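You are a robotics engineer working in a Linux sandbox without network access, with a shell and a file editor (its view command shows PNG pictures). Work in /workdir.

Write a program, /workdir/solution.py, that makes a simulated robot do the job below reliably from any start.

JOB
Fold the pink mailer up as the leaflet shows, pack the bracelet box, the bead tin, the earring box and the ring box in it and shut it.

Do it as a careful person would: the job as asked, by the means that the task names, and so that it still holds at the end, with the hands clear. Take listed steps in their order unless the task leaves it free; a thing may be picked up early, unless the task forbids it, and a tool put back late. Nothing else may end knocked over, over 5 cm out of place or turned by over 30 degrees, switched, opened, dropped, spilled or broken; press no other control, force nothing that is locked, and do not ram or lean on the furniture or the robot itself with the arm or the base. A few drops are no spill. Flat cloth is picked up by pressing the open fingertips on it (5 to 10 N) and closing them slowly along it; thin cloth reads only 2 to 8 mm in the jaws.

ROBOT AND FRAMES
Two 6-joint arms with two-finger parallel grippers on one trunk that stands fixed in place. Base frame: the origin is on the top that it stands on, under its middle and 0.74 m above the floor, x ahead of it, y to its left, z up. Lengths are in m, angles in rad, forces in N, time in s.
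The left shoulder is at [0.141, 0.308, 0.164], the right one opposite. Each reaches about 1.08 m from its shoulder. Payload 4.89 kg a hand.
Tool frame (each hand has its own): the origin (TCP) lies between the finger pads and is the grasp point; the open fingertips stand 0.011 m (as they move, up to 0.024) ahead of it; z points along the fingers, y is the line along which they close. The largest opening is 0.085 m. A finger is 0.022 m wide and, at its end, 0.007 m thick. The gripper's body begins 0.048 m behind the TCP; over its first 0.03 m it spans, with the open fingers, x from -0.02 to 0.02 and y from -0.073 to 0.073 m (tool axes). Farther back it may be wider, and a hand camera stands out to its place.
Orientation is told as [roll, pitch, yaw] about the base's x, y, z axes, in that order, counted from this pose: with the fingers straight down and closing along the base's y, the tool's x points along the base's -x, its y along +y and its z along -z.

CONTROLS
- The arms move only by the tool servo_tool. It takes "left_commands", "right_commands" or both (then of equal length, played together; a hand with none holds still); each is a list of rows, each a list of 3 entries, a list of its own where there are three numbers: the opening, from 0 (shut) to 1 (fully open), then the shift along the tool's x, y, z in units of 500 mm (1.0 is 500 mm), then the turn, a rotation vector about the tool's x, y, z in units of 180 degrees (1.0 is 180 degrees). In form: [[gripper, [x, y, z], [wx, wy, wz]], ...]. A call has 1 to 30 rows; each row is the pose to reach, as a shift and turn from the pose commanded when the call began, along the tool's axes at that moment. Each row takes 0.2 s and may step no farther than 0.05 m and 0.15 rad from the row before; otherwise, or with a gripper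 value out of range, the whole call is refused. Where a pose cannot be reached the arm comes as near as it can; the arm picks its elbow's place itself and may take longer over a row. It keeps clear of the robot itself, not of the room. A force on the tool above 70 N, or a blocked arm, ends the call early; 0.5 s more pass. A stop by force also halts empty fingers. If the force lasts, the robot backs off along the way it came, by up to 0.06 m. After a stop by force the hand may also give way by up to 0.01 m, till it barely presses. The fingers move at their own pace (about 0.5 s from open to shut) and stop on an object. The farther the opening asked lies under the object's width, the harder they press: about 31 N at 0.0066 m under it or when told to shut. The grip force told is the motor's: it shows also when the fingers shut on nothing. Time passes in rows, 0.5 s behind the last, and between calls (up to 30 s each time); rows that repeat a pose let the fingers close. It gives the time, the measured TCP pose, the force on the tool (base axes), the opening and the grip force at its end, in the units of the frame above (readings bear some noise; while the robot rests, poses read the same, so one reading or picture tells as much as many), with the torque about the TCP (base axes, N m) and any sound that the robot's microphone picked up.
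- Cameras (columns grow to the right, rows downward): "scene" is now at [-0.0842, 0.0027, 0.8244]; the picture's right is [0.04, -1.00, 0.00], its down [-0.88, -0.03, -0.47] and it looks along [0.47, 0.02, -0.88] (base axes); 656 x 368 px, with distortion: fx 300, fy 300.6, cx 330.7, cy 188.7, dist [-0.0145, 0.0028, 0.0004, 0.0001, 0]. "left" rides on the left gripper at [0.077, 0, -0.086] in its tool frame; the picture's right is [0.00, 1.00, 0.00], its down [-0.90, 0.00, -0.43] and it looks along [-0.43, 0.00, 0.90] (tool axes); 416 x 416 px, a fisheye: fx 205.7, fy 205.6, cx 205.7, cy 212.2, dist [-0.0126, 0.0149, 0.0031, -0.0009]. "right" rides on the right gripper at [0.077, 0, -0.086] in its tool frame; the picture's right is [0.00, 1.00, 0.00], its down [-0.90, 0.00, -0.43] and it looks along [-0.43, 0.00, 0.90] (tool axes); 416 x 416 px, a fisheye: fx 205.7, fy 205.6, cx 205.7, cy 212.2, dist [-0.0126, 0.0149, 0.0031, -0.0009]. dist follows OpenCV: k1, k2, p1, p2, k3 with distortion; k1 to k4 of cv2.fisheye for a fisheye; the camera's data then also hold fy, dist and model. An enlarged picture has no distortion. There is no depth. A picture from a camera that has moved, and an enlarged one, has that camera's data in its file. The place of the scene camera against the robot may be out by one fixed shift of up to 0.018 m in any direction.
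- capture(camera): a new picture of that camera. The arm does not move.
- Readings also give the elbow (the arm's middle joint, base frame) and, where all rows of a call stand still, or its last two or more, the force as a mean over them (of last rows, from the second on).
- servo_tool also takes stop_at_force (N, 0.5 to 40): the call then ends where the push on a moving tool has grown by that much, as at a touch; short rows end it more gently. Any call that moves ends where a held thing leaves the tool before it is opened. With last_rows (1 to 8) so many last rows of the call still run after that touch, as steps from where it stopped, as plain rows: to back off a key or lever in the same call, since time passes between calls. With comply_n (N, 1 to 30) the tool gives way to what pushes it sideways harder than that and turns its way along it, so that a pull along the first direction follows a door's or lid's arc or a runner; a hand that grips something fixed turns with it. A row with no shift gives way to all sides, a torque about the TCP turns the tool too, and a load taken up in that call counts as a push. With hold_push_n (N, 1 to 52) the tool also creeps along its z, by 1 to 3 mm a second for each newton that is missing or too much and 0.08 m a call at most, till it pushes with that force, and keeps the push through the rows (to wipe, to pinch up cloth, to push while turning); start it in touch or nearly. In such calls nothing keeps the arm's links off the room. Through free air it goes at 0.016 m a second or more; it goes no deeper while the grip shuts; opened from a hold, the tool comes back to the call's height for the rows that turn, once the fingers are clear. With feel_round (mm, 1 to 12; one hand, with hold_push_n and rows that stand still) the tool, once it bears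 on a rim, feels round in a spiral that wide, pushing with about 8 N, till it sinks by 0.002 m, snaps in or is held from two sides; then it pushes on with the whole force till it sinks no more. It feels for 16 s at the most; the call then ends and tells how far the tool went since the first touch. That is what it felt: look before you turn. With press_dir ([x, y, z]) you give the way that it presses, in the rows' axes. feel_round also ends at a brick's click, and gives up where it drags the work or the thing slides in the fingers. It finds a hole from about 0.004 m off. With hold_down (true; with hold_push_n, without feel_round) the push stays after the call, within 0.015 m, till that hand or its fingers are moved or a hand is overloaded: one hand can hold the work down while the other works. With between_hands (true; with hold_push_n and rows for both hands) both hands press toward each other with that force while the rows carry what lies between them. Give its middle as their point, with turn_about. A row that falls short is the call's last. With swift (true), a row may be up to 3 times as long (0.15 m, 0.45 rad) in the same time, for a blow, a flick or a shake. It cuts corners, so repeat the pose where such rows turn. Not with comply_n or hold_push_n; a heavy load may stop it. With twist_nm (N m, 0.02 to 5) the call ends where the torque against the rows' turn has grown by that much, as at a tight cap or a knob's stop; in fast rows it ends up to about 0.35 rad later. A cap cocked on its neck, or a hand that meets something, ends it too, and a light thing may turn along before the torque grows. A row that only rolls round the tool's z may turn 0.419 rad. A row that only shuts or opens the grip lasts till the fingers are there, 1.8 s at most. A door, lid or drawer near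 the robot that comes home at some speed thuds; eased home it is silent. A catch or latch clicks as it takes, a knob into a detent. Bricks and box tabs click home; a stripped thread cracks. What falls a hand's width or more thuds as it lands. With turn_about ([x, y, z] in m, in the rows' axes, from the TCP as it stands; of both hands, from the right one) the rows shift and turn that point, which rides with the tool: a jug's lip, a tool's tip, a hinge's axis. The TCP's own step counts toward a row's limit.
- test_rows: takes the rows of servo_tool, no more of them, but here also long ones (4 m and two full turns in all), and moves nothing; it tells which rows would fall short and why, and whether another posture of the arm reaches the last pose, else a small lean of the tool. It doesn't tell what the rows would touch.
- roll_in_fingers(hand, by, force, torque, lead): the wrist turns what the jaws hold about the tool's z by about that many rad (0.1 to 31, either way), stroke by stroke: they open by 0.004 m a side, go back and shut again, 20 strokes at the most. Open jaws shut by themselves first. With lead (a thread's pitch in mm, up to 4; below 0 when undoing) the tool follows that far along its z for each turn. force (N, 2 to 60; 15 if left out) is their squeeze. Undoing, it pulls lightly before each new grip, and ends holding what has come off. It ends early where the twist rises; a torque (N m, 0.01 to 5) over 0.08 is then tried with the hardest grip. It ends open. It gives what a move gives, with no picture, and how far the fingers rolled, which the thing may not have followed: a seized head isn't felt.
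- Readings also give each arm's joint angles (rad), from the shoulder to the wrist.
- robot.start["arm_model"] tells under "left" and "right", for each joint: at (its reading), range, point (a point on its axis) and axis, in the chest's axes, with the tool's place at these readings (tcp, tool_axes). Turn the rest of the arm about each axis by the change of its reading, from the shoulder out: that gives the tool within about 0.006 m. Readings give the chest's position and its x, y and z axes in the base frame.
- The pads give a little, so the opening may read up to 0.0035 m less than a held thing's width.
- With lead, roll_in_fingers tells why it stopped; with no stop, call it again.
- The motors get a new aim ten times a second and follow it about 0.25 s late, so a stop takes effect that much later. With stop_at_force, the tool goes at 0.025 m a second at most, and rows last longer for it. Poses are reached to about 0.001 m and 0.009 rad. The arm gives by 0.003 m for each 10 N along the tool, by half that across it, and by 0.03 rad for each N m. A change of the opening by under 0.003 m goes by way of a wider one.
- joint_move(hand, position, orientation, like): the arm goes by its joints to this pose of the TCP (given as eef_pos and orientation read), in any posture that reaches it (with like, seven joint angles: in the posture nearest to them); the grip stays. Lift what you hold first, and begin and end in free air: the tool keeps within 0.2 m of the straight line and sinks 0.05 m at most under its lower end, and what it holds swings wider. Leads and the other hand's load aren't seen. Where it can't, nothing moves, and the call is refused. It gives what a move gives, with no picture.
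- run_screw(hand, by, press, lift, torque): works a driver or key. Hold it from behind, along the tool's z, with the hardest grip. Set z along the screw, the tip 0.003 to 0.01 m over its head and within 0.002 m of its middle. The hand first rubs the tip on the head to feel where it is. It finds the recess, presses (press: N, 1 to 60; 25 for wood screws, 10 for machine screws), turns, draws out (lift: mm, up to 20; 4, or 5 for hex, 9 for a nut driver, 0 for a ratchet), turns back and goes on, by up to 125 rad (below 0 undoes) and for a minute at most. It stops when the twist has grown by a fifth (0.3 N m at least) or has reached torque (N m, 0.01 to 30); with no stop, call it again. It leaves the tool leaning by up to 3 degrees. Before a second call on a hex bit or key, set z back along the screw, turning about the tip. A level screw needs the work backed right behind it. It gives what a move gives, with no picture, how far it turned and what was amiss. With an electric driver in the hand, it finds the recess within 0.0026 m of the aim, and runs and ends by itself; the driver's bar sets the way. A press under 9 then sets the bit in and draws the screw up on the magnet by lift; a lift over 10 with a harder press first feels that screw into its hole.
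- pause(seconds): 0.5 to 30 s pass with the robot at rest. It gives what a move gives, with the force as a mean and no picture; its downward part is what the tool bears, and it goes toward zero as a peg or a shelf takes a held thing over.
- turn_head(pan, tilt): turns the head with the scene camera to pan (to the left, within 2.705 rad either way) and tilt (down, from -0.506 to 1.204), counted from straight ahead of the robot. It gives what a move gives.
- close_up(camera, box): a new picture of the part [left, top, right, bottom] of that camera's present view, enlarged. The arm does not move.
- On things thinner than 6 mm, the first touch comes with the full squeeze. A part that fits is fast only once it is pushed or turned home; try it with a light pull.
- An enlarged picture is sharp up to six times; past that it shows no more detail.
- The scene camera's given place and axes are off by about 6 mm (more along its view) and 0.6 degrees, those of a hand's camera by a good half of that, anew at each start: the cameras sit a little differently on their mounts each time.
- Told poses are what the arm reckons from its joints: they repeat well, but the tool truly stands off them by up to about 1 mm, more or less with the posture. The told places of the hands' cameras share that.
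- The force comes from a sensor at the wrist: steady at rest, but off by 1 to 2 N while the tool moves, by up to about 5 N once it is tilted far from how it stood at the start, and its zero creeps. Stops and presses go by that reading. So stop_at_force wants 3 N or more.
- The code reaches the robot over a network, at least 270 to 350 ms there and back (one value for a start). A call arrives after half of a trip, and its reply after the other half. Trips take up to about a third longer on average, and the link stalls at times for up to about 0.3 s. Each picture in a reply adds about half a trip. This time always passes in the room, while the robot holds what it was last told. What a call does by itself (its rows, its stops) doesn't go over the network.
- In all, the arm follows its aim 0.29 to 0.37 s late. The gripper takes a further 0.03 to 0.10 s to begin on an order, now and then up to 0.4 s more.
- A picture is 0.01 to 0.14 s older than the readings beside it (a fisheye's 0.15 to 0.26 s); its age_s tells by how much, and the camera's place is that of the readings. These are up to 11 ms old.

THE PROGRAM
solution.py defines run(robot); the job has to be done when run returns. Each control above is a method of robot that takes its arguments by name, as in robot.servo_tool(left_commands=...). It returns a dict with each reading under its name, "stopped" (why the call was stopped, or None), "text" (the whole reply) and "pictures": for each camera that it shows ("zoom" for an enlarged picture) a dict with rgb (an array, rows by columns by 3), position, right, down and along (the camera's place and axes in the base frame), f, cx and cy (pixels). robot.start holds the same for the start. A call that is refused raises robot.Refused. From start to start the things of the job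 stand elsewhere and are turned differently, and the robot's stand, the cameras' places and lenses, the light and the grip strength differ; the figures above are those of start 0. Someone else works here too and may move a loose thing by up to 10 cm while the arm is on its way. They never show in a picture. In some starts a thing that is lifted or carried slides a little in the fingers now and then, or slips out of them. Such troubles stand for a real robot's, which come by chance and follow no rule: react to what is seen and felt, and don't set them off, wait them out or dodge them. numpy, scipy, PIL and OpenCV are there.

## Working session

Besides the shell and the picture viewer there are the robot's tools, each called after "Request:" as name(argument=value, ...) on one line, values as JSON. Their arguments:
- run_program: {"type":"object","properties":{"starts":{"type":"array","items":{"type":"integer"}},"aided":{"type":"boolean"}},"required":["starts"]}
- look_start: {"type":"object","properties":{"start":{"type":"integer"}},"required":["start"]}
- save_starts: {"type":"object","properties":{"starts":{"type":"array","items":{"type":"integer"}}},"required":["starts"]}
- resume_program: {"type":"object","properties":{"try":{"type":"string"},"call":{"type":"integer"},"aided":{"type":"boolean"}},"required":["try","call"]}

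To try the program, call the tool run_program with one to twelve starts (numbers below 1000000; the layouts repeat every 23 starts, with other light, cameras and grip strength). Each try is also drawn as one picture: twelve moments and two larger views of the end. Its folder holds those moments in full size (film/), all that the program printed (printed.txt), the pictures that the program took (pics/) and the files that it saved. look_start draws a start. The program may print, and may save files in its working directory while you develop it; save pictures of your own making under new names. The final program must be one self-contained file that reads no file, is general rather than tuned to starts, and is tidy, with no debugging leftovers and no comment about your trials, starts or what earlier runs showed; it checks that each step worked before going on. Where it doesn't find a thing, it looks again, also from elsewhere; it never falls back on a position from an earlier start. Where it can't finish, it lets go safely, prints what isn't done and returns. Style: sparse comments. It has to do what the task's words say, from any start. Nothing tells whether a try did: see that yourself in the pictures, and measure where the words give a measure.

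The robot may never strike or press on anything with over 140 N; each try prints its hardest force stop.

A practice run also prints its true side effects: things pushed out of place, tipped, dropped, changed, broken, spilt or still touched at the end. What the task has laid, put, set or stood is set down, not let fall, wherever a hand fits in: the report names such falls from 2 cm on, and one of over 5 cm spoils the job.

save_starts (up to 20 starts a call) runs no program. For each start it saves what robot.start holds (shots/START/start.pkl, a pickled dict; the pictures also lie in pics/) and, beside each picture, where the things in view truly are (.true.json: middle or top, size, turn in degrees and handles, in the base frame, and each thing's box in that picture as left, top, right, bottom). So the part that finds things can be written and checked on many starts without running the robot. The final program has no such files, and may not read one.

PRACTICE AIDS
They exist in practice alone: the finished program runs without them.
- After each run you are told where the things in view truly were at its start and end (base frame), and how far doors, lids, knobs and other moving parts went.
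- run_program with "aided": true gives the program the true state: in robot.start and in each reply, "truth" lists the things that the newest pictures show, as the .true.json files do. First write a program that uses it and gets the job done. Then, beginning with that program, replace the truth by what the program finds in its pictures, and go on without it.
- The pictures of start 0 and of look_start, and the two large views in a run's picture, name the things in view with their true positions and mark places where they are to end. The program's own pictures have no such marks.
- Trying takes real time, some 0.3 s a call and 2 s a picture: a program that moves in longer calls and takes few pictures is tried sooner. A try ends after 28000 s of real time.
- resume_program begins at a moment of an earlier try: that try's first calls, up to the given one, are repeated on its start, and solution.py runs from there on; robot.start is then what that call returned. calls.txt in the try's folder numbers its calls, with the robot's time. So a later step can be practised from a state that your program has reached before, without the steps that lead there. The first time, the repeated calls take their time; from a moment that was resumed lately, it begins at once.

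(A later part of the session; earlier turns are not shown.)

```bash
cd /workdir; cat src/d_steps.py src/e_plan.py
```

```text
# What the hands do, in the mailer's frame. A flap's strokes are written with x pointing outward.

class Stroke:
    """Poses that are played in rows of the given length. The kind tells what is done besides.
    During: the part of the task's shapes that the card goes through meanwhile."""

    def __init__(self, step, poses, kind=None, during=(0, None)):
        self.step, self.poses, self.kind, self.during = step, poses, kind, during


class Way:
    """The strokes of one hand."""

    def __init__(self, *strokes):
        self.strokes = strokes
        self.poses = [p for stroke in strokes for p in stroke.poses]

    def mapped(self, change):
        return Way(*[Stroke(s.step, [change(p) for p in s.poses], s.kind, s.during) for s in self.strokes])

    def placed(self, place):
        return self.mapped(lambda p: p.placed(place))

    def mirrored(self, sx=1, sy=1):
        return self.mapped(lambda p: p.mirrored(sx, sy))


def face(x, z, lean, camera, opening=51, roll=0, yaw=0):
    """Fingers with their narrow sides toward the card, placed by the lower edge of those sides."""
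    R = ry(lean) @ rz(yaw) @ rx(roll)
    return Pose(np.array([x, 0, z]) + 11 * R[:, 0], R @ tool(camera), opening)


def against(point, normal, R, opening=0):
    """Fingers that touch a plane at this point, with the edge or corner that gets there first."""
    side = np.clip(8 * np.asarray(normal) @ R[:, :2], -1, 1)
    return Pose(point + R[:, :2] @ (side * (11, 7 + opening / 2)), R, opening)


def behind(crease, radius, angle, lean, camera, opening=51, aside=0, sway=0):
    """Fingers on the outside of a flap that stands at this angle."""
    return against((crease + radius * cos(angle), aside, radius * sin(angle)), (sin(angle), 0, -cos(angle)),
                   rx(-sway) @ tool(camera, lean, 0), opening)


def touching(x, y, z, R, opening=0):
    """Fingers with their lowest corner at the height z."""
    return Pose((x, y, z + np.abs(R[2, :2]) @ (11, 7 + opening / 2)), R, opening)


def catch(crease, length, camera, slack):
    """One finger lifts the flap's edge by friction, the other gets under it, and both follow it up."""
    x = crease + length

    def walk(dx, roll, yaw):
        return face(x + dx + 30 * sin(abs(yaw)), 30 * sin(roll), 0, camera, 51, roll, yaw)

    rise = []
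    for height, lean in ((10, 3), (16, 9), (24, 15), (34, 21), (46, 25), (0.5 * length + 12, 25), (0.7 * length + 4, 25)):
        angle = np.degrees(np.arcsin(min(height, 0.7 * length + 4) / length))
        radius = length - 1.2 - slack * (angle / 45) ** 1.3
        rise.append(face(crease + radius * cos(angle) + 1.57 - 6 * sin(lean), radius * sin(angle) - 6 * cos(lean),
                         lean, camera, yaw=-3))
    lift = 2 * [walk(-1.2, 0, 3)] + [walk(-1.3, 3, 3)] + 2 * [walk(-1.5, 6, 3)] + [walk(-1.4, 6, 0)] + 2 * [walk(-1.5, 6, -3)]
    return [Stroke(40, [walk(-14, 0, 3).at(60), walk(-14, 0, 3).at(5)], None, (0, 1)),
            Stroke(10, lift + rise[:5], 'edge', (0, 2)), Stroke(14, rise[5:], None, (1, 4))]


FRONT_OVER, BACK_OVER = 148, 149


def front_way(x, camera):
    swing = [behind(56, 48, a, 25, camera) for a in (62, 90, 118, 134, FRONT_OVER)]
    return Way(*catch(56, 61.7, camera, 0), Stroke(10, swing, 'set'),
               Stroke(25, [face(50, 56, 25, camera), face(72, 100, 25, camera)])).placed((x, 0, -90))


def back_way(x, camera, lean):
    """Lifts the lid by its edge, slides down behind it and presses the wall over. The other hand bends the lid back."""
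    def at(*poses):
        return [behind(56, r, a, lean, camera) for r, a in poses]

    swing = [behind(56, r, a, 25, camera) for r, a in ((214, 58), (212, 72), (212, 86), (208, 102))]
    return Way(*catch(56, 228.6, camera, 6), Stroke(20, swing[:2], None, (3, 6)), Stroke(25, swing[2:], None, (5, 7)),
               Stroke(20, at((150, 102), (48, 104)), None, (6, 7)), Stroke(10, at((48, 126), (46, BACK_OVER)), 'set', (6, 9)),
               Stroke(20, at((50, 100), (85, 38), (140, 26)), None, (9, 10))).placed((x, 0, 90))


def ear_way(camera, first, last, end):
    """For the right back ear. The hand leans one way at first, to pass the wing, and another at last."""
    a, b = (Pose((0, 0, 0), tool(camera, *lean)) for lean in (first, last))

    def tip(x, y, u=0):
        return a.toward(b, u).shifted(x, y, 15)

    return Way(Stroke(30, [tip(160, 88).back(60), tip(160, 88), tip(126, 86)]),
               Stroke(12, [tip(119, 55), tip(104, 25, 0.4), tip(78, 17, 0.8), tip(54, end, 1)], 'set'),
               Stroke(20, [tip(70, 26, 1).back(25), tip(70, 26, 1).back(90)]))


def outer_way(camera):
    return Way(*catch(85.8, 129.9, camera, 14), Stroke(14, [behind(85.8, 108, a, 25, camera) for a in (60, 76, 92)]),
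               Stroke(25, [behind(85.8, r, a, 25, camera) for r, a in ((110, 72), (150, 66))]))


def jaw(x, z, opening, lean, camera):
    """Jaws across the side wall, placed by the inner finger's tip."""
    return Pose(np.array([x, 0, z]) + opening / 2 * ry(lean) @ X, tool(camera, lean, 0), opening)


def inner_way(camera):
    """The jaws close from an inward lean, so that the inner pad lifts the tabs along the floor to their slots."""
    shut = Pose((83.3, 0, 24), tool(camera))
    closing = [jaw(*a, camera) for a in ((52, 32, 44, -12), (56.5, 22, 38, -12), (66, 22, 26, -8.5), (73.5, 22, 16, -4), (78.5, 22, 9, -1))]
    return Way(Stroke(25, [jaw(x, z, 50, 25, camera) for x, z in ((238, 105), (212, 62), (165, 58))]),
               Stroke(15, [jaw(x, z, 50, 25, camera) for x, z in ((120, 80), (95, 92))]),
               Stroke(10, [jaw(72, 92, 50, 25, camera), jaw(50, 72, 42, 25, camera)]),
               Stroke(8, [jaw(52, 50, 36, 15, camera)]), Stroke(4, closing + 3 * [shut], 'squeeze'),
               Stroke(25, [shut.opened(20), shut.opened(20).at(72), shut.at(72), shut.at(68)]),
               Stroke(2, [shut.at(54)], 'lock'), Stroke(25, [shut.at(100)]))


HINGE = np.array([0, 56, 62.9])
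LID, HELD_LID = 109.6, -10


def on_lid(lid, along, tuck=0, beyond=0):
    """A point on the middle line of the lid or its tuck. The lid is upright at 0 and shut at 90."""
    return HINGE + along * rx(lid) @ Z + beyond * rx(lid + tuck) @ Z


def wing_way(camera, lean):
    """One finger sweeps the wing round to the front, then the jaws squeeze it against the lid."""
    def at(x, front, rear):
        tip = HINGE + (x, -(front + rear) / 2, 70)
        return Pose(tip, tool(camera, lean, 0), front - rear).turned(rx(HELD_LID), HINGE)

    return Way(Stroke(30, [at(122, -30, -40).back(70), at(122, -30, -40), at(122, -18, -30)]),
               Stroke(10, [at(118, 10, -20), at(106, 30, -20), at(88, 38, -20), at(70, 38, -20), at(60, 32, -16)]),
               Stroke(8, [at(60, 15, -8)] + 3 * [at(60, 4, -3)], 'squeeze'),
               Stroke(25, [at(64, 30, -14), at(100, 45, -14).back(20), at(100, 45, -14).back(80)]))


def tuck_way(lid, camera, x, aside):
    """Takes the tuck loosely between the jaws and bends it forward while the lid goes back."""
    def at(lid, tuck, opening, beyond=13):
        return Pose(on_lid(lid, LID, tuck, beyond) + x * X, rx(lid + tuck) @ tool(camera, aside, 0), opening)

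    return Way(Stroke(25, [at(lid, 0, 60, 85), at(lid, 0, 60)]), Stroke(12, [at(lid, 0, 5)]),
               Stroke(10, [at(lid + u * (-55 - lid), 95 * u, 5) for u in np.linspace(0, 1, 6)[1:]]),
               Stroke(20, [at(-45, 70, 30), at(-40, 62, 40, 90)]))


def lid_way(lid, camera):
    """The front finger swings the lid forward and runs on over the tuck. The jaws then steer the corner home."""
    def push(lid, lean, off=0):
        return against(on_lid(lid, 95) + (0.85 + off) * rx(lid) @ Y, rx(lid) @ Y, rx(lean) @ tool(camera), 40)

    def astride(lid, tuck, lean, grip=38, opening=None):
        front, normal, across = on_lid(lid, LID, tuck, grip) + 0.85 * rx(lid + tuck) @ Y, rx(lid) @ Y, rx(lean) @ Y
        opening = opening or ((HINGE - front) @ normal + 0.85) / (across @ normal)
        return Pose(front + opening / 2 * across, rx(lean) @ tool(camera), opening)

    def heel(lid, along, lean, opening):
        return Pose(on_lid(lid, along) + 0.85 * rx(lid) @ Y - opening / 2 * rx(lean) @ Y, rx(lean) @ tool(camera), opening)

    return Way(Stroke(30, [push(lid, -30, 35).back(70), push(lid, -30, 35)]),
               Stroke(12, [push(a, lean) for a, lean in ((lid + 10, -25), (0, -20), (20, -12), (44, 0))], 'wings'),
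               Stroke(8, [astride(42, 50, 0, 0, 40), astride(40, 62, 0, 38, 45)]),
               Stroke(5, [astride(40, 85, 3, 38, 56), astride(41, 116, 8), astride(54, 116, 18), astride(66, 114, 24, 35)], 'tuck'),
               Stroke(6, [heel(68, 62, 12, 82), heel(80, 58, 0, 82), heel(89, 58, 0, 82)]),
               Stroke(25, [heel(89, 58, 0, 82).shifted(z=75)]))


def shove_way(camera, lean, by):
    """Pushes the flat mailer to its left, at the back ear, which is in line with its weight."""
    def tip(x, z):
        return touching(x, 63, z, tool(camera, lean, 90))

    return Way(Stroke(40, [tip(115, 5).back(70), tip(115, 5)]),
               Stroke(8, [tip(152, 0), tip(142 - by, 0)], 'table'), Stroke(30, [tip(146 - by, 1), tip(146 - by, 5).back(70)]))


class Press:
    """The other hand holds the base down."""
    push = 22

    def __init__(self, x, y, camera, lean, toward, side=1):
        self.pose = touching(x, y, 0, tool(camera, lean, toward)).mirrored(side)
        self.poses = [self.pose, self.pose.back(95)]


class Brace:
    """The other hand stands on a back ear and draws the back wall upright by it."""

    def __init__(self, camera, lean, toward, side):
        self.R, self.side = tool(camera, lean, toward), side
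        self.poses = [self.at(92, -4), self.at(72, 0).back(55)]

    def at(self, wall, above):
        y, z = 56 + 58.6 * cos(wall) - 20 * sin(wall), 0.9 + 58.6 * sin(wall) + 20 * cos(wall)
        return touching(83.5, y, z + above, self.R).mirrored(self.side)


class Rest:
    """The other hand stands with both fingertips on a side wall."""
    push = 16

    def __init__(self, lean, side):
        R = tool(0, lean, 0)
        self.pose = Pose((86.7, -8, 63.7) + 7.5 * ry(lean) @ X, R, 50).mirrored(side)
        self.poses = [self.pose, self.pose.back(60)]


class Clamp:
    """The other hand has the lid and its tuck between the fingers, near a corner."""

    def __init__(self, lid, camera, side):
        self.upright = Pose(HINGE + (52, 0, 99), tool(camera, 20, 0)).mirrored(side)
        self.open = self.at(lid).opened(64).back(6)
        self.poses = [self.at(HELD_LID), self.open.back(75)]

    def at(self, lid):
        return self.upright.turned(rx(lid), HINGE)


class Pinch:
    """A hand has the front wall between its fingers."""

    def __init__(self, x, camera, lean):
        self.x, self.R = x, tool(camera, lean, 0)
        self.poses = [self.at(90), self.at(78).opened(34).back(70)]

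    def at(self, wall):
        return Pose((self.x, -56 - 28 * cos(wall), 0.9 + 28 * sin(wall)), rx(90 - wall) @ self.R)


GRIPS = [Pinch(x, camera, lean) for camera in (0, 180) for x, lean in ((0, 0), (45, 22), (-45, -22))]


class Task:
    """A piece of work: the ways to do it, the other hand's holds, the shapes that the card takes and is left in."""

    def __init__(self, name, ways, holds, shapes, after):
        self.name, self.ways, self.holds, self.shapes, self.after = name, ways, holds, shapes, after


def wall_tasks():
    behind_front = [Press(0, 34, *a) for a in ((90, 22, 90), (90, 6, 90), (30, 25, 60), (150, 25, 120), (-90, 26, 90))]
    before_back = [Press(0, y, -90, lean, toward) for y, lean, toward in ((-11, 20, -90), (-8, 24, -60), (-8, 24, -120))]
    fronts = [front_way(x, camera).mirrored(s) for x in (0, 44, -44) for camera in (0, 180) for s in (1, -1)]
    backs = [back_way(x, camera, lean).mirrored(s) for x in (0, 25, -25) for camera, lean in ((0, 34), (180, 44)) for s in (1, -1)]
    lids = [{'back': a} for a in (12, 28, 45, 62, 82, 104)] + [{'back': a, 'lid': 100 - a} for a in (126, 150)]
    return [Task('front wall', fronts, behind_front, [{'front': a} for a in (12, 28, 45, 90, 140)], {'front': 88}),
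            Task('back wall', backs, before_back, lids + [{'back': 88, 'lid': -32}], {'back': 80, 'lid': -32})]


def side_tasks(s):
    side = 'right ' if s > 0 else 'left '
    aside = [Pinch(-45 * s, camera, -22 * s) for camera in (0, 180)] + [Pinch(-30 * s, camera, 0) for camera in (0, 180)]
    aside += [Press(-25, -3, 180, 15, 180, s), Press(-15, 0, -135, 20, -150, s)]
    backs = [ear_way(*a, 28).mirrored(s) for a in ((-45, (38, 0), (25, -50)), (-90, (48, 0), (18, -40)))]
    fronts = [ear_way(camera, (lean, 0), (lean, 0), 23).mirrored(s, -1) for lean in (18, 32) for camera in (90, -90)]
    rolls = [inner_way(camera).mirrored(s) for camera in (-90,)]
    rolled = {(part, s): 90 for part in ('outer', 'top', 'inner', 'front ear', 'back ear')}
    return [Task(side + 'back ear', backs, aside, [{('back ear', s): -20}], {('back ear', s): 87}),
            Task(side + 'front ear', fronts, aside, [{('front ear', s): -20}], {('front ear', s): 87}),
            Task(side + 'outer wall', [outer_way(camera).mirrored(s) for camera in (0, 180)], aside,
                 [{('outer', s): a} for a in (15, 40, 65, 90)], {('outer', s): 48}),
            Task(side + 'inner wall', rolls, [Brace(0, 12, -45, -s), Brace(-40, 18, -45, -s)] if s < 0 else aside[:4] + [Rest(22, -s)],
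                 [{('outer', s): 90}], {**rolled, 'front': 90, 'back': 90})]


def folding_tasks():
    right, left = side_tasks(1), side_tasks(-1)
    return wall_tasks() + right[:3] + left + right[3:]


def lid_angle(shape):
    """How far the lid leans forward, seen from where its hinge is in the finished box."""
    end = outlines(shape)['lid'][2] - HINGE
    return atan2(-end[1], end[2])


def closing_tasks(shape):
    lid = lid_angle(shape)
    pinches = {s: [Pinch(45 * s, camera, 22 * s) for camera in (0, 180)] for s in (1, -1)}
    rests = [Rest(22, s) for s in (1, -1)]
    wings = [Task(side + ' wing', [wing_way(camera, 40).mirrored(s) for camera in (0, 180)], [Clamp(lid, camera, -s) for camera in (0, 180)],
                  [{'back': 90, 'lid': HELD_LID, ('wing', s): a} for a in (0, 90)], {('wing', s): 90}) for side, s in (('right', 1), ('left', -1))]
    tucks = [tuck_way(lid, camera, x, 0.6 * x) for x in (0, 25, -25) for camera in (0, 180)]
    return wings + [Task('tuck', tucks, rests + pinches[1] + pinches[-1], [{'lid': -50, 'tuck': 90}], {'tuck': 45}),
                    Task('lid', [lid_way(lid, camera) for camera in (0, 180)], rests,
                         [{'lid': 0}, {'lid': 45}], {'lid': 90, 'tuck': 90})]


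# Where the mailer has to lie for a piece of work, and how it gets there.

FIXED_BALLS = np.vstack([POST_BALLS[:18], *PEDESTAL.values()])
FIXED_RADII = np.concatenate([POST_RADII[:18], PEDESTAL_RADII, PEDESTAL_RADII])
PARKS = {hand: [Pose((x, -y, z), tool(camera)).mirrored(1, s) for x, y, z, camera in (
    (380, 420, 330, 180), (300, 560, 330, 180), (460, 300, 380, 180), (450, 150, 420, 180), (260, 750, 330, 150))]
    for hand, s in zip(HANDS, (-1, 1))}


def spread(points, places):
    return (rz(places[:, 2])[:, None] @ points[..., None])[..., 0] + (places * (1, 1, 0))[:, None]


def rim(shapes):
    points = np.vstack([line(a, b, 30)[:-1] for shape in shapes for outline in outlines(shape).values()
                        for a, b in zip(outline, np.roll(outline, -1, 0))])
    outward = np.argsort(-np.hypot(points[:, 0], points[:, 1]))
    return points[outward[np.unique(np.round(points[outward] / 22 + (0, 0, 0.35)), axis=0, return_index=True)[1]]]


def thinned(poses):
    kept = poses[:1]
    for pose in poses[1:-1]:
        if max(np.linalg.norm(pose.tip - kept[-1].tip), np.abs(pose.R - kept[-1].R).max() * 350) > 30:
            kept.append(pose)
    return kept + poses[1:][-1:]


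class Planner:
    def __init__(self, things, table):
        """things: points on what stands on the table. table: its sides, as rows of (nx, ny, offset) with n inward."""
        self.things, self.tree, self.table = things, cKDTree(things), table

    def inside_table(self, points):
        return (points[..., :2] @ self.table[:, :2].T - self.table[:, 2]).min((-1, -2))

    def card_room(self, shapes, places, sliding=False):
        points = rim(shapes)
        points = points[sliding | (points[:, 2] > 8) | (np.abs(points[:, :2]).max(1) < 60)]
        room = self.inside_table(spread(np.array(rectangle(-70, 70, -56, 56)) @ np.eye(3)[:2], places))
        raised = points[:, 2] > 8
        for part in np.array_split(np.arange(len(places)), len(places) // 400 + 1):
            part = part[room[part] > -20]
            P = spread(points, places[part])
            room[part] = np.minimum(room[part], room_to(self.tree, P, 6))
            if raised.any():
                room[part] = np.minimum(room[part], gaps(P[:, raised], np.zeros(raised.sum()), FIXED_BALLS, FIXED_RADII))
        return room

    def arm_room(self, hand, poses, places, card):
        """For each place, the arm's least room at these poses, its joint angles and its balls."""
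        R = rz(places[:, 2])[:, None] @ np.array([p.R for p in poses])
        q = inverse(hand, spread(np.array([p.tcp for p in poses]), places).reshape(-1, 3), R.reshape(-1, 3, 3))
        B = balls(hand, q, np.tile([p.opening for p in poses], len(places)))
        room = np.minimum(own_room(hand, q, B), room_to(self.tree, B[:, OUTBOARD:], RADII[OUTBOARD:]) - 3)
        q, B = q.reshape(len(places), -1, 6), B.reshape(len(places), len(poses), -1, 3)
        room = room.reshape(len(places), -1).min(1)
        ok = room > -20
        local = (B[ok, :, :LINKS] - (places[ok] * (1, 1, 0))[:, None, None]) @ rz(places[ok, 2])[:, None]
        room[ok] = np.minimum(room[ok], room_to(card, local, RADII[:LINKS]).min(1) - 6)
        return room, q, B

    def rate(self, task, shape, places, hands=HANDS):
        """For each place, the best room for the task and the (hand, way, hold) that gives it."""
        shapes = [shape] + [{**shape, **s} for s in task.shapes]
        card = functools.cache(lambda *during: cKDTree(rim(shapes[slice(*during)])))
        limit = np.minimum(self.card_room(shapes, places), 25)
        best, choice = np.full(len(places), -20.), [None] * len(places)
        for hand in hands:
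            todo = np.flatnonzero(limit > best)
            if not len(todo):
                break
            holding = [self.arm_room(OTHER[hand], hold.poses, places[todo], card(0, None)) for hold in task.holds]
            cap = np.minimum(limit[todo], np.max([h[0] for h in holding], 0))
            for way in task.ways:
                room, B = cap.copy(), []
                if way.strokes[1].kind == 'edge':
                    room = np.minimum(room, self.inside_table(spread(way.poses[0].tip[None], places[todo])) + 30)
                i = np.flatnonzero(room > best[todo] + 2)
                roll = np.zeros((len(i), 0))
                for stroke in sorted(way.strokes, key=lambda s: len(s.poses)):
                    if len(i):
                        found = self.arm_room(hand, thinned(stroke.poses), places[todo[i]], card(*stroke.during))
                        room[i] = np.minimum(room[i], found[0])
                        roll = np.column_stack([roll, found[1][..., 5]])
                        keep = (room[i] > best[todo[i]] + 2) & (np.ptp(roll, axis=1) < 200)
                        i, roll, B = i[keep], roll[keep], [b[keep] for b in B + [found[2]]]
                for hold, (held, _, H) in zip(task.holds, holding) if len(i) else ():
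                    both = np.minimum(room[i], held[i])
                    for part in B:
                        k = np.flatnonzero(both > best[todo[i]] + 2)
                        both[k] = np.minimum(both[k], room_between(part[k], H[i[k], :1]).min(1))
                    for k in np.flatnonzero(both > best[todo[i]] + 2):
                        best[todo[i[k]]], choice[todo[i[k]]] = both[k], (hand, way, hold)
        return best, choice

    def carries(self, shape, place):
        """Places that the mailer can be slid to: the places, their costs, and a function that gives (hand, grip, path)."""
        size = np.array([29, 29, 37])
        index = np.stack(np.meshgrid(*map(np.arange, size), indexing='ij'), -1).reshape(-1, 3)
        places = place + (index - size // 2) * (20, 20, 10)
        home = len(places) // 2
        room = np.full(len(places), -999.)
        near = (np.hypot(*(places - place)[:, :2].T) < 285) & (np.hypot(places[:, 0], places[:, 1]) > 100) & (places[:, 0] > -20)
        room[near] = self.card_room([shape], places[near], True)
        room[home] = max(room[home], -20)
        free = np.flatnonzero(room >= min(3, room[home] - 1))
        pairs = cKDTree(index[free]).query_pairs(1.01, np.inf, output_type='ndarray')
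        length = np.linalg.norm((places[free[pairs[:, 0]]] - places[free[pairs[:, 1]]]) * (1, 1, 2), axis=1)
        start, found, card = np.searchsorted(free, home), [], cKDTree(rim([shape]))
        for hand in HANDS:
            idle = balls(OTHER[hand], joints(OTHER[hand], PARKS[OTHER[hand]][-1:]), 0)
            for grip in GRIPS:
                pose = grip.at(shape['front'])
                arm, _, B = self.arm_room(hand, [pose.opened(34).back(70), pose.opened(34)], place[None], card)
                if arm[0] < 0 or room_between(B[0], idle).min() < 6:
                    continue
                arm, q, B = self.arm_room(hand, [pose.opened(34)], places[free], card)
                arm = np.fmin(arm, room_between(B[:, 0], idle) - 6)
                tight = np.minimum(arm, np.maximum(room[free], 0) + 3)
                a, b = pairs.T
                ok = (np.minimum(arm[a], arm[b]) >= min(3, arm[start])) & (np.abs(q[a, 0, 5] - q[b, 0, 5]) < 90)
                weight = length * (1 + 2 * np.clip(1 - np.minimum(tight[a], tight[b]) / 20, 0, 1))
                graph = sparse.coo_matrix((weight[ok], (a[ok], b[ok])), (len(free), len(free)))
                found.append((hand, grip, *sparse.csgraph.dijkstra(graph, False, start, True)))
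        if not found:
            raise Failed('no hand can take the mailer')
        cost = np.array([f[2] for f in found])

        def carry(i):
            hand, grip, _, before = found[cost[:, i].argmin()]
            path = [i]
            while path[-1] != start:
                path.append(before[path[-1]])
            return hand, grip, places[free[path[::-1]]]

        return places[free], cost.min(0), carry

    def new_place(self, tasks, shape, place):
        """The carry to a near place that suits the first task and as many of the next ones as it can."""
        places, cost, carry = self.carries(shape, place)
        order = np.argsort(cost)[:np.isfinite(cost).sum()]
        good, room = order[:0], np.full(len(places), 25.)
        for part in np.array_split(order, len(order) // 400 + 1):
            room[part] = self.rate(tasks[0], shape, places[part])[0]
            good = np.append(good, part[room[part] > 1])
            if (room[good] > 8).sum() > 150:
                break
        if not len(good):
            raise Failed('found no place for the ' + tasks[0].name)
        count = np.zeros(len(places))
        left = good
        for done, task in zip(tasks, tasks[1:]):
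            shape = {**shape, **done.after}
            left = left[self.rate(task, shape, places[left])[0] > 5]
            count[left] += 1
            if not len(left):
                break
        return carry(good[np.argmax(25 * np.minimum(room[good], 14) + 90 * count[good] - 0.5 * cost[good])])

    def shove(self, task, place):
        """The hand and the way that push the flat mailer to where the task has most room, or None."""
        steps = np.array([s * by for by in range(12, 80, 8) for s in (1, -1)])
        places = np.array([(*to_base((-by, 0, 0), place)[:2], place[2]) for by in steps])
        lying = self.card_room([{}], np.vstack([places, place]), True)
        room = np.minimum(self.rate(task, {}, places)[0], np.where(lying[:-1] > min(0, lying[-1] - 3), 25, -20))
        card = cKDTree(rim([{}]))
        for i in np.argsort(0.02 * np.abs(steps) - np.minimum(room, 12))[:(room > 0).sum()]:
            ways = [shove_way(camera, lean, abs(steps[i])).mirrored(np.sign(steps[i])) for camera in (90, -90) for lean in (20, 35)]
            rooms = {(hand, way): self.arm_room(hand, way.poses, place[None], card)[0][0] for hand in HANDS for way in ways}
            if max(rooms.values()) > 0:
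                return *max(rooms, key=rooms.get), places[i]
        return None
```

```bash
cd /workdir; cat dev/x.py dev/v.py dev/e2.py dev/mk.sh dev/r1.py dev/loc.py dev/l3.py dev/plan.py dev/world.py; dev/mk.sh v.py,e2.py 026_start12 135
```

```text
# ---- practice harness
import time, pickle, sys, traceback
LOG=open('log.txt','w')
def log(*a): print(*a,file=LOG,flush=True)
np.set_printoptions(precision=1,suppress=True,linewidth=200)
RESUME=None
NAMES={'front wall':'front','back wall':'back','lid':'lid','tuck flap':'tuck'}
for _n,_s in (('right',1),('left',-1)):
    for _a,_b in (('front ear','front ear'),('back ear','back ear'),('lid wing','wing'),('outer wall','outer'),('wall top','top'),('inner wall','inner')): NAMES[_n+' '+_a]=(_b,_s)
def _pack(v):
    if isinstance(v,Pose): return ('POSE',v.tip,v.R,v.opening)
    if isinstance(v,Planner): return ('PLANNER',v.things.astype(np.float16),v.table)
    if isinstance(v,dict): return {k:_pack(x) for k,x in v.items() if k not in('pictures','truth')}
    return v
def _unpack(v):
    if isinstance(v,tuple) and v and isinstance(v[0],str) and v[0]=='POSE': return Pose(*v[1:])
    if isinstance(v,tuple) and v and isinstance(v[0],str) and v[0]=='PLANNER': return Planner(v[1].astype(float),v[2])
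    if isinstance(v,dict): return {k:_unpack(x) for k,x in v.items()}
    return v
class Bot(Job):
    hook=None; QUIET=('travel',)
    def __init__(s,robot):
        s.n=0; s.T={}; s.angles={}; s.said={}; s.seen={}; s.step=0
        if RESUME: s.__dict__.update(_unpack(pickle.loads(RESUME))); s.robot=robot; s.random=np.random.default_rng(0); s.note(robot.start)
        else: Job.__init__(s,robot); s.note(robot.start)
        s.t0=time.time(); s.states={}; s.texts=[]; s.moved=HANDS
    def call(s,c,**kw):
        r=Arms.call(s,c,**kw); s.n+=1; s.note(r); s.texts.append(r['text']); return r
    def note(s,r):
        s.seen={t['name']:t for t in r.get('truth',[])}; s.T.update(s.seen)
        for n,t in s.seen.items():
            if 'now' in t and n[12:] in NAMES: s.angles[NAMES[n[12:]]]=t['now']
    def true(s): m=s.T['pink mailer']; return np.array([m['centre'][0]*1000,m['centre'][1]*1000,m['yaw']])
    def play(s,paths,**kw):
        f=sys._getframe(1)
        while f.f_code.co_name in('move','play'): f=f.f_back
        s.moved=list(paths)
        try: return Job.play(s,paths,**kw)
        finally: s.show(f.f_code.co_name)
    def keep(s):
        s.states[s.n]=_pack({k:v for k,v in s.__dict__.items() if k not in('robot','states','texts','hook','random','t0')}); pickle.dump(s.states,open('states.pkl','wb'))
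    def show(s,tag=''):
        ab=lambda n:''.join(w[0] for w in n.split()[2:]); place=s.place if s.place is not None else np.zeros(3); off=''
        if 'pink mailer' in s.T: m=s.T['pink mailer']; off='[%.0f %.0f %.0f %.0f]%s'%(*to_local(np.array(m['centre'])*1000,place),wrap(s.true()[2]-place[2]),m.get('tilt') or '')
        ch={n:t['now'] for n,t in sorted(s.seen.items()) if 'now' in t and abs(t['now']-s.said.get(n,0))>1.5}; s.said.update(ch)
        odd=[l for l in dict.fromkeys('\n'.join(s.texts).split('\n')) if l and not l.startswith(('clock','left_','right_','chest','head','left joints','right joints','stops so'))]; s.texts=[]
        log(s.n,tag,'t%.0f/%.0f'%(s.reply['clock'],time.time()-s.t0),off,' '.join('%s=%.0f'%(ab(n),v) for n,v in ch.items()),
            '|',*['%s%s F%s w%.0f'%(h[0],np.round(s.pose(h).seen_from(place).tip,1),np.round(s.force(h)@rz(place[2]),1),s.pose(h).opening) for h in s.moved])
        for l in odd: log('    >',l[:190])
        s.keep()
        if s.hook: s.hook(tag)
    def do(s,h,poses,step=40,**kw): return s.move(h,[p.placed(s.place) for p in poses],step,**kw)
    def here(s,h): return s.aim[h].seen_from(s.place)
    def snap(s,cam): s.call('capture',camera=cam)
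    def zoom(s,size=190,at=(0,0,60)):
        p=s.cam; d=to_base(at,s.place)/1000-p['position']; z=d@p['along']; u,v=p['cx']+p['f']*(d@p['right'])/z,p['cy']+p['f']*(d@p['down'])/z
        u=np.clip(u,size/2,656-size/2); v=np.clip(v,size*.28,368-size*.28)
        s.call('close_up',camera='scene',box=[int(u-size/2),int(v-size*0.28),int(u+size/2),int(v+size*0.28)])
class Aided(Bot):
    def survey(s):
        s.cam={k:np.array(v) for k,v in s.robot.start['pictures']['scene'].items() if k!='rgb'}; 
        if 'mailer leaflet' not in s.T and not hasattr(s.robot,'solids'):
            head=s.reply['head pan, tilt']; s.call('turn_head',pan=-2.3,tilt=1.1); s.snap('scene'); s.call('turn_head',pan=head[0],tilt=head[1]); log([(n,t.get('centre'),t.get('yaw'),t.get('size')) for n,t in s.T.items() if 'leaflet' in n or 'shirt' in n])
        s.place,s.planner=world(s.T)
    def locate(s): s.place=s.true(); log('   place',s.place); s.keep()
def run(robot,hook=None):
    b=BOT(robot); b.hook=hook
    try: script(b)
    except Failed as e: log('FAILED',e)
    except Exception: log(traceback.format_exc())
BOT=Aided
import os
def variant(default):
    d=os.path.basename(os.getcwd())
    return int(d.split('start')[1].split('_')[0]) if 'start' in d else int(os.environ.get('V',default))
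class Fine(Aided):
    def follow(s,hand,way):
        for st in way.strokes:
            for p in ([st.poses] if st.kind=='squeeze' or b_coarse(way) else [[p] for p in st.poses] if st.step<=12 else [st.poses]): s.move(hand,p,st.step)
    def locate(s):
        s.zoom(170); s.shape.update({k:v for k,v in s.angles.items() if k in('back','lid','tuck')}); Aided.locate(s); log(' '.join('%s=%.0f'%(k,v) for k,v in s.shape.items() if k in('back','lid','tuck')))
def b_coarse(way): return any(st.kind=='lock' for st in way.strokes)
BOT=Fine
def script(b):
    b.shape['back']=70
    for i in (8,9):
        T=folding_tasks(); log('==',T[i].name); b.fold(T[i:])
    for i in range(4):
        T=closing_tasks(b.shape); log('==',T[i].name,lid_angle(b.shape)); b.fold(T[i:])
    b.call('pause',seconds=5); b.park_both(); b.zoom(130); b.show('end')
cd /workdir; python3 -c "
import sys; sys.path.insert(0,'dev'); from lrun import source
import pickle,glob
s=source(*'$1'.split(','))
if '$2':
    st=pickle.load(open(glob.glob('runs/$2*/states.pkl')[0],'rb'))[int('$3')]; s=s.replace('RESUME=None','RESUME=%r'%pickle.dumps(st))
open('solution.py','w').write(s)"
def script(b):
    if not RESUME: b.survey()
    tasks=folding_tasks()
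    while b.step<len(tasks):
        log('==',tasks[b.step].name); b.fold(tasks[b.step:]); b.step+=1; b.keep()
    b.park_both(); b.zoom(150)
"""local trials from a preset state; the mailer lies at the origin"""
import os; from lrun import *; from sim import Sim; from cam import montage
G=load(); globals().update(G)
EARS=dict(fw=(150,89),bw=(146,72),l=(-57,-29),rfe=(147,87),lfe=(147,87),rbe=(147,87),lbe=(147,87),row=(88,42),low=(88,42))
LOCKED=dict(EARS,fw=(146,89),bw=(146,88),row=(90,90),low=(90,90),rwt=(100,90),lwt=(100,90),riw=(110,90),liw=(110,90))
def bot(state,left,right,tags=None,eye=(0.15,-0.5,0.3),at=(0.03,0,0.08),packed=True,**k):
    s=Sim(12,mailer=(0,0,0),free=True,**k)
    if packed: s.m.body('base').mass[0]+=0.08
    for h,p in (('left',left),('right',right)): s.put(h,p.at(500))
    s.run(0.8,dict(s.S['cmd'])); s.preset(**state); a=s.m.body('base').jntadr[0]; a=s.m.jnt_qposadr[a]; s.d.qpos[a:a+7]=[0,0,0.00085,1,0,0,0]; s.d.qvel[:]=0
    for h,p in (('left',left),('right',right)): s.put(h,p)
    s.run(0.3,dict(s.S['cmd'])); s.start=s.reply()
    b=Bot(s); b.place=np.zeros(3); b.ims,b.hook=film(s,tags,eye,at=at,w=320,h=260,f=480); b.keep=lambda:None
    b.aim={'left':left,'right':right}
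    return b
from loc import *
for s,state in ((1,LOCKED),(-1,dict(LOCKED,rlw=(150,90)))):
    lid=-35; hold=Clamp(lid,0,-s); way=wing_way(0,40).mirrored(s); me,he=('right','left') if s>0 else ('left','right')
    P={me:way.poses[0].shifted(y=60),he:hold.poses[1]}
    b=bot(state,P['left'],P['right'],eye=(0.15,-0.45,0.4),at=(0.0,0.02,0.12)); b.shape.update(back=82,lid=-28)
    b.take_lid(he,hold)
    for st in way.strokes: b.move(me,st.poses,st.step)
    b.let_go(he,hold)
"""planning only, on the true layouts"""
import sys,json,time,glob; import numpy as np
exec(''.join(open(f).read() for f in sorted(glob.glob('/workdir/src/[a-e]_*.py'))))
def truth(s):
    T={}
    for c in ('scene','left','right'):
        for t in json.load(open(f'/workdir/shots/{s}/pics/000_{c}.true.json'))['things']: T[t['name']]=t
    return T
exec(open('/workdir/dev/world.py').read())
import os; ONLY=int(os.environ.get('N',0))
if __name__=='__main__':
  for s in map(int,sys.argv[1:]):
    t0=time.time(); place,P=world(truth(s)); tasks=folding_tasks(); shape={}; out='%d %s'%(s,place.astype(int))
    try:
      for i,t in enumerate(tasks):
        r,c=P.rate(t,shape,place[None])
        if r[0]<2 and i:
            h,g,path=P.new_place(tasks[i:],shape,place); place=path[-1]; out+='\n    carry %s %d->%s'%(h[0],len(path),place.astype(int))
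        elif r[0]<2:
            sh=P.shove(t,place)
            if sh: place=sh[2]; out+=' shove %s->%s'%(sh[0][0],place.astype(int))
        r,c=P.rate(t,shape,place[None])
        out+=' %s:%s%d%d(%d)'%(''.join(w[0] for w in t.name.split()),*((c[0][0][0],t.ways.index(c[0][1]),t.holds.index(c[0][2])) if c[0] else ('-',0,0)),r[0]); shape.update(t.after)
        if ONLY and i+1>=ONLY: break
    except Failed as e: out+=' FAILED %s'%e
    print(out,'%.0fs'%(time.time()-t0),flush=True)
def world(T):
    m=T['pink mailer']; place=np.array([m['centre'][0]*1e3,m['centre'][1]*1e3,m['yaw']]); A=place[1]>0
    a,b=[np.array(T[n]['centre'])*1e3 for n in ('bracelet box','ring box')]; c=(a+b)/2; tray=(c[0],c[1],atan2(*(b-a)[1::-1]))
    G=lambda *r:np.stack(np.meshgrid(*r),-1).reshape(-1,len(r))
    P=[to_base(G(np.linspace(-160,160,33),np.linspace(-65,65,14),[0,12]),tray),to_base(G(np.linspace(-145,145,30),np.linspace(-38,38,8),[28]),tray)]
    if 'mailer leaflet' in T: l=T['mailer leaflet']; lp=(l['centre'][0]*1e3,l['centre'][1]*1e3,l['yaw'])
    else: lp=(-175,-124,91)
    U=G(np.linspace(-150,150,31),np.linspace(0,1,30)); P.append(to_base(np.c_[U[:,0],-96+U[:,1]*150,265*U[:,1]],lp))
    if A: P.append(G(np.linspace(490,680,12),np.linspace(-315,-100,12),[30,100]))
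    return place,Planner(np.vstack(P),np.array([[1,0,-70],[-1,0,-680]] if A else [[1,0,-370],[-1,0,-380]],float))
```

Request:
resume_program(try="026_start12", call=135, aided=true)

```text
start 12: the program ran to its end; ended at 495 s after 18 calls; force stops 0; side effects: order box front is still touched; order box left inner is still touched; picture: runs/031_start12/film.png
truly, at the start (base frame, m): pink mailer middle [0.247, -0.132, 0.001], turned 93.0 degrees; bracelet box middle [0.273, 0.222, 0.016], turned -104.0 degrees; pink mailer inside top [0.243, -0.133, 0.002], turned 93.0 degrees; bead tin middle [0.198, 0.238, 0.017], turned -107.0 degrees; earring box middle [0.12, 0.255, 0.017], turned -98.0 degrees; ring box middle [0.042, 0.273, 0.017], turned -106.0 degrees; pink mailer right front ear middle [0.327, -0.02, 0.001], turned to -0.0 degrees (shut 90.0, open 0.0); pink mailer front wall middle [0.334, -0.128, 0.001], turned to 0.0 degrees (shut 90.0, open 0.0); pink mailer right outer wall middle [0.242, -0.016, 0.001], turned to -0.0 degrees (shut 90.0, open 0.0); pink mailer right wall top middle [0.24, 0.018, 0.001], turned to 0.0 degrees (shut 90.0, open 0.0); pink mailer left front ear middle [0.338, -0.236, 0.001], turned to -0.0 degrees (shut 90.0, open 0.0); pink mailer right inner wall middle [0.239, 0.051, 0.001], turned to 0.0 degrees (shut 90.0, open 0.0); pink mailer left outer wall middle [0.253, -0.249, 0.001], turned to -0.0 degrees (shut 90.0, open 0.0); pink mailer right back ear middle [0.157, -0.028, 0.001], turned to 0.0 degrees (shut 90.0, open 0.0); pink mailer back wall middle [0.16, -0.137, 0.001], turned to -0.0 degrees (shut 90.0, open 0.0); pink mailer left wall top middle [0.255, -0.283, 0.001],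 turned to 0.0 degrees (shut 90.0, open 0.0)
truly, at the end (base frame, m): pink mailer middle [0.266, -0.118, 0.001], turned -83.0 degrees; bracelet box middle [0.273, 0.222, 0.016], turned -104.0 degrees; pink mailer inside top [0.27, -0.118, 0.002], turned -83.0 degrees; bead tin middle [0.198, 0.238, 0.017], turned -107.0 degrees; earring box middle [0.12, 0.255, 0.017], turned -98.0 degrees; ring box middle [0.042, 0.273, 0.017], turned -106.0 degrees; pink mailer front wall middle [0.212, -0.125, 0.032], turned to 91.9 degrees (shut 90.0, open 0.0); pink mailer left inner wall middle [0.257, -0.05, 0.061], turned to 81.8 degrees (shut 90.0, open 0.0); pink mailer left front ear middle [0.225, -0.039, 0.03], turned to 89.2 degrees (shut 90.0, open 0.0); pink mailer left outer wall middle [0.254, -0.026, 0.031], turned to 76.3 degrees (shut 90.0, open 0.0); pink mailer left wall top middle [0.253, -0.019, 0.064], turned to 30.5 degrees (shut 90.0, open 0.0); pink mailer left back ear middle [0.299, -0.051, 0.03], turned to 146.2 degrees (shut 90.0, open 0.0); pink mailer back wall middle [0.321, -0.111, 0.032], turned to 91.9 degrees (shut 90.0, open 0.0); pink mailer right front ear middle [0.247, -0.206, 0.03], turned to 88.3 degrees (shut 90.0, open 0.0); pink mailer lid middle [0.344, -0.108, 0.112], turned to -28.8 degrees (shut 90.0, open 0.0); pink mailer right inner wall middle [0.287, -0.283, 0.056], turned to 0.5 degrees (shut 90.0, open 0.0)
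truly, parts that move: pink mailer right front ear turns from 90 (shut) to 0 (open) degrees: -0 at the start, -0 to 88.3 on the way, 88.3 at the end; pink mailer front wall turns from 90 (shut) to 0 (open) degrees: 0 at the start, 0 to 91.9 on the way, 91.9 at the end; pink mailer right outer wall turns from 90 (shut) to 0 (open) degrees: -0 at the start, -0 to 40.3 on the way, 34 at the end; pink mailer right wall top turns from 90 (shut) to 0 (open) degrees: 0 at the start, 0 to 1 on the way, 0.4 at the end; pink mailer left front ear turns from 90 (shut) to 0 (open) degrees: -0 at the start, -0 to 90 on the way, 89.2 at the end; pink mailer right inner wall turns from 90 (shut) to 0 (open) degrees: 0 at the start, 0 to 1.1 on the way, 0.5 at the end; pink mailer left outer wall turns from 90 (shut) to 0 (open) degrees: -0 at the start, -0 to 90.4 on the way, 76.3 at the end; pink mailer right back ear turns from 90 (shut) to 0 (open) degrees: 0 at the start, 0 to 94.1 on the way, 87.4 at the end
```

```bash
cd /workdir; cut -c1-260 runs/031_start12/log.txt | grep -v -E " travel |taken|times; it"; grep -n "135" runs/026_start12/log.txt | head; cat runs/030_start12/calls.txt | sed -n 130,140p | cut -c1-200
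```

```text
== left inner wall
138 brace t444/6 [0 0 1 0]  | r[83.6 56.7 69.5] F[ 0.5 -0.5  0.2] w0
139 brace t448/12 [-1 0 2 0] bw=91 | r[83.7 33.6 59.3] F[-0.  -1.9  4.8] w0
140 follow t450/16 [0 0 1 0] low=49 | l[-188.6   -0.2   47.4] F[ 0.4  0.6 -0.5] w51
141 follow t452/20 [0 0 3 1]1 liw=3 low=86 lwt=4 rbe=91 | l[-118.8   -0.3   81.1] F[ 0.5 -0.1 -2.2] w51
142 follow t454/24 [3 -1 1 1] lbe=90 lfe=90 liw=11 low=90 lwt=65 rbe=94 | l[-70.4  -0.2  63. ] F[-0.4 -0.  -0.3] w42
143 follow t456/27 [3 -1 1 1] liw=26 low=87 lwt=91 | l[-70.3  -0.6  45.2] F[0.9 1.3 1.3] w36
144 follow t460/35 [-1 0 1 0] liw=109 low=90 lwt=72 rbe=88 | l[-84.5  -0.3  22.8] F[ 1.5  0.3 -0.5] w6
145 follow t463/41 [-5 2 7 0]4 liw=117 lwt=63 row=38 | l[-84.7  -0.3  67.4] F[-1.1 -0.6  0.7] w6
146 follow t466/45 [-1 2 1 0] liw=113 lwt=67 | l[-85.   -0.1  56. ] F[-4.3 -1.9  8.5] w6
147 follow t467/48 [-19 2 24 0]15 liw=125 lwt=47 | l[-84.4  -0.2  99. ] F[ 0.5 -0.5 -1. ] w7
148 let_go t469/51 [-6 2 37 0]5 liw=126 lwt=52 | r[ 92.6  25.2 116.1] F[-0.3 -0.5 -0.1] w0
   place [ 285. -132.  -77.]
back=91 lid=-30 tuck=0
== right inner wall
152 take_wall t478/65 [-17 -16 1 -6] bw=92 fw=92 lbe=150 lfe=89 liw=82 low=76 lwt=30 | l[-45.6 -56.1  35.8] F[ 0.  -2.1 14.8] w42
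153 take_wall t494/86 [-18 -15 1 -6] lbe=146 | l[-45.3 -56.2  35.5] F[ 1.5 -0.7 14.8] w40
FAILED the left hand missed the front wall
21:22 travel t88/135 [0 0 1 0]  | r[ 71.5 -58.7  93.2] F[ 0.  -1.4  0.4] w34
42:42 follow t135/213 [1 1 1 0] bw=95 l=10 | l[ -1.2  22.8 198.5] F[ 1.3  0.8 -0.7] w51
138:135 let_go t437/790 [0 0 1 0] lbe=87 | r[ 30.3 -59.4  99.4] F[ 0.1 -0.  -0.4] w30
130 424.7 s servo_tool
131 428.5 s servo_tool
132 430.6 s servo_tool
133 433.2 s servo_tool
134 435.0 s servo_tool
135 437.2 s servo_tool
136 438.9 s servo_tool
137 442.4 s servo_tool
138 444.0 s servo_tool
139 447.6 s servo_tool
140 449.8 s servo_tool
```

```bash
cd /workdir; cut -c1-200 runs/030_start12/log.txt | grep -v -E " travel |taken|times; it" | head -50; echo; cut -c1-200 runs/029_start12/log.txt | grep -v -E " travel |taken|times; it" | head -50
```

```text
== left inner wall
138 brace t444/5 [0 0 1 0]  | r[83.2 57.5 70.1] F[ 0.4 -0.5  0.3] w0
139 brace t448/10 [-1 0 1 0] bw=91 | r[83.4 34.  59.4] F[ 0.  -2.5  5.8] w0
140 follow t450/13 [0 0 1 0] low=49 | l[-188.5   -0.3   47.2] F[ 0.4  0.5 -0.7] w51
141 follow t452/18 [0 1 1 0] liw=3 low=87 lwt=4 | l[-118.7   -0.7   80.4] F[ 0.4 -0.3 -2. ] w51
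142 follow t454/21 [0 1 1 1] lbe=90 lfe=90 liw=11 low=90 lwt=66 | l[-70.3  -0.5  62.9] F[-0.4  0.2 -0.5] w42
143 follow t456/24 [0 1 1 1] liw=20 lwt=94 rbe=89 | l[-70.9  -0.   45.1] F[1.4 0.2 0.3] w36
144 follow t461/31 [0 1 1 0] liw=106 lwt=74 | l[-84.    0.2  24. ] F[ 3.7 -0.   2.7] w6
145 follow t464/37 [0 1 1 0] liw=103 lwt=76 | l[-84.6   0.1  67.3] F[ 0.3 -0.6 -0.1] w0
146 follow t466/40 [0 1 1 0] liw=91 lwt=88 | l[-83.3   0.2  63.3] F[ 0.2 -1.5 14.9] w0
    > heard: click, click
147 follow t468/42 [0 1 1 0]  | l[-84.4  -0.1  99.4] F[-0.  -0.1 -0.6] w0
148 let_go t469/44 [0 1 1 0]  | r[ 92.3  25.4 116.4] F[-0.1 -0.8 -0.5] w0
   place [ 285. -137.  -77.]
back=91 lid=-30 tuck=0
== right inner wall
152 take_wall t480/56 [0 0 1 0]  | l[-46.  -55.8  28.6] F[ 0.8 -0.3 -1. ] w34
153 take_wall t483/58 [0 1 1 0] fw=90 | l[-45.9 -55.8  28.9] F[ 0.7  0.7 -0.7] w2
154 follow t485/62 [0 1 1 0] row=49 | r[188.1   0.1  47.6] F[ 0.4 -1.8 -0.8] w50
155 follow t487/67 [0 1 1 0] riw=3 row=87 rwt=3 | r[117.9   0.   81.3] F[ 0.7 -1.5 -0.5] w50
156 follow t489/73 [0 1 1 0] rfe=90 riw=11 row=90 rwt=65 | r[69.   0.1 64.2] F[ 1.4 -1.6  1. ] w42
157 follow t491/76 [0 1 1 0] rwt=101 | r[69.3 -0.1 46.1] F[ 0.4 -0.4  1.4] w37
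158 follow t495/84 [0 1 1 0] riw=108 rwt=72 | r[83.6  0.9 25.1] F[1.1 1.2 2.8] w6
159 follow t498/89 [0 1 1 0] riw=106 | r[83.2  0.  68.5] F[0.  0.  0.3] w0
160 follow t500/93 [0 1 1 0]  | r[83.1 -0.1 64.5] F[ 1.  -4.6 17.6] w0
161 follow t502/96 [0 1 1 0]  | r[83.1 -0.2 99.8] F[-0.  -0.1 -0.4] w0
162 let_go t504/98 [0 1 1 0]  | l[-72.6 -56.   93.2] F[ 0.3  0.7 -1. ] w30
   place [ 286. -137.  -77.]
back=91 lid=-30 tuck=0
== right wing -27.80288264670199
167 take_wall t518/115 [0 0 1 0]  | l[-46.  -56.1  29.4] F[ 0.9  0.1 -0.9] w34
168 take_wall t520/118 [0 0 1 0]  | l[-46.2 -56.2  28.6] F[ 0.8  0.5 -0.5] w2
169 follow t523/123 [0 0 1 0]  | r[117.3 108.5 114.3] F[-0.5 -1.  -0.5] w15
170 follow t524/127 [0 0 2 0] l=-12 rlw=7 | r[114.6  93.2 122.2] F[ 0.1 -0.6 -1. ] w40
171 follow t526/130 [0 0 3 0]2 fw=91 l=2 | r[101.8  83.5 127.4] F[ 0.2 -0.5 -0.3] w62
172 follow t527/133 [0 0 3 0]2 l=10 rlw=3 | r[ 88.1  79.9 129.6] F[ 0.5 -0.9 -0.4] w70
173 follow t528/136 [0 0 2 0]2  | r[ 70.1  79.7 129.3] F[ 0.4 -0.5 -0.3] w70
174 follow t530/138 [0 0 2 0]1 l=6 | r[ 60.5  79.9 129.4] F[-0.1 -1.5 -0.4] w56
175 follow t532/142 [0 0 2 0]1 l=-1 | r[ 59.1  88.8 125.1] F[-0.5 -1.8 -0.1] w6
176 follow t535/147 [0 0 2 0]1  | r[151.   93.  190.1] F[-1.2 -1.8 -0.4] w59
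177 let_go t537/150 [0 0 1 0]  | l[-72.6 -56.1  93.1] F[ 0.8  0.4 -1.9] w30
   place [ 286. -137.  -77.]
back=91 lid=-3 tuck=0
== left wing -0.721344927544958
182 hold_down t549/170 [-55 -9 27 -13]18  | r[96.5 -8.  68.3] F[ 1.4 -1.6  2.3] w50
183 hold_down t551/172 [-67 -7 34 -13]23  | r[93.1 -8.2 60.8] F[ 0.5 -1.3  1.2] w50
FAILED the right hand finds nothing to hold down

== left inner wall
138 brace t444/7 [0 0 1 0]  | r[83.5 56.6 69.5] F[ 0.5 -0.5  0.2] w0
139 brace t448/12 [-1 0 1 0] bw=91 | r[83.4 33.8 59.3] F[ 0.1 -0.5  5. ] w0
140 follow t450/16 [0 0 1 0] low=49 | l[-188.8   -0.3   47.6] F[ 0.4  0.5 -0.7] w51
141 follow t452/20 [0 0 1 0] liw=3 low=87 lwt=4 | l[-118.5   -0.8   81.2] F[ 0.4  0.  -2.1] w50
142 follow t454/22 [0 0 2 0]1 lbe=90 lfe=90 liw=13 low=90 lwt=18 | l[-95.8  -0.3  80.7] F[-1.2 -0.3 -1.1] w51
143 follow t456/25 [0 0 1 0] liw=11 lwt=65 | l[-70.5  -0.2  63.3] F[ 0.  -0.4  0.1] w42
144 follow t457/28 [0 0 1 0] liw=22 lwt=93 rbe=89 | l[-70.7  -0.9  45. ] F[0.1 0.7 0.9] w36
145 follow t462/36 [0 1 1 0] liw=108 lwt=72 | l[-84.2  -0.2  23.5] F[ 3.  -0.3  0.3] w6
146 follow t464/41 [0 1 1 0] liw=106 | l[-84.3  -0.1  99.1] F[-0.4 -0.7  0.1] w25
147 let_go t465/43 [0 1 1 0]  | r[ 92.   24.7 116.2] F[ 0.6 -0.8 -0.4] w0
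   place [ 285. -137.  -77.]
{('front ear', 1): 87.7, 'front': 88.0, ('outer', 1): 39.4, ('top', 1): 1.0, ('front ear', -1): 89.5, ('inner', 1): 1.1, ('outer', -1): 89.7, ('back ear', 1): 88.1, 'back': 91.8, ('top', -1): 73.0, 'l
== right inner wall
151 take_wall t475/55 [0 0 1 0]  | l[-46.2 -56.   28.5] F[ 0.4  0.  -0.9] w33
152 take_wall t478/58 [0 1 1 0] fw=90 | l[-46.1 -56.   28.2] F[ 0.4 -0.2 -0.7] w2
153 follow t480/62 [0 1 1 0] row=49 | r[188.    0.3  48.1] F[ 0.5 -1.9 -0.2] w50
154 follow t482/66 [-1 1 1 0] riw=3 row=87 rwt=3 | r[117.4  -0.1  81.5] F[ 0.6 -1.4 -0.4] w50
155 follow t484/69 [-1 0 1 0] rfe=90 riw=13 row=90 rwt=18 | r[95.  -0.4 81.5] F[ 1.8 -1.  -0.2] w50
156 follow t487/73 [-1 1 1 0] riw=11 rwt=67 | r[69.   0.  63.8] F[-0.3 -1.7  1.1] w42
157 follow t488/78 [-1 1 1 0] rwt=102 | r[69.8  0.1 45.9] F[ 0.1 -0.7  1.4] w36
158 follow t493/86 [-1 1 1 0] liw=84 low=88 lwt=64 riw=108 rwt=72 | r[83.   0.8 25.4] F[0.5 0.2 5.7] w6
159 follow t496/91 [-1 1 1 0] riw=106 | r[ 83.2   0.3 100. ] F[ 0.8  0.  -0.6] w26
160 let_go t498/94 [-14 3 1 -10] lfe=88 liw=60 lwt=52 | l[-72.  -56.4  92.4] F[ 0.7  0.5 -2.6] w30
   place [ 285. -123.  -87.]
{('front ear', 1): 89.5, 'front': 90.0, ('outer', 1): 89.7, ('top', 1): 73.1, ('front ear', -1): 87.7, ('inner', 1): 105.8, ('outer', -1): 87.9, ('back ear', 1): 89.5, 'back': 90.8, ('top', -1): 52.2,
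== right wing -28.303054979380295
165 take_wall t512/107 [6 -13 1 -3] lbe=102 lfe=102 liw=88 low=54 lwt=29 | l[-45.9 -54.   41.1] F[-2.4 -1.4 27.6] w42
166 take_wall t528/124 [6 -13 1 -3] bw=89 lbe=119 lfe=122 | l[-45.1 -54.1  40.7] F[ 1.3  1.2 25.8] w42
FAILED the left hand missed the front wall
```

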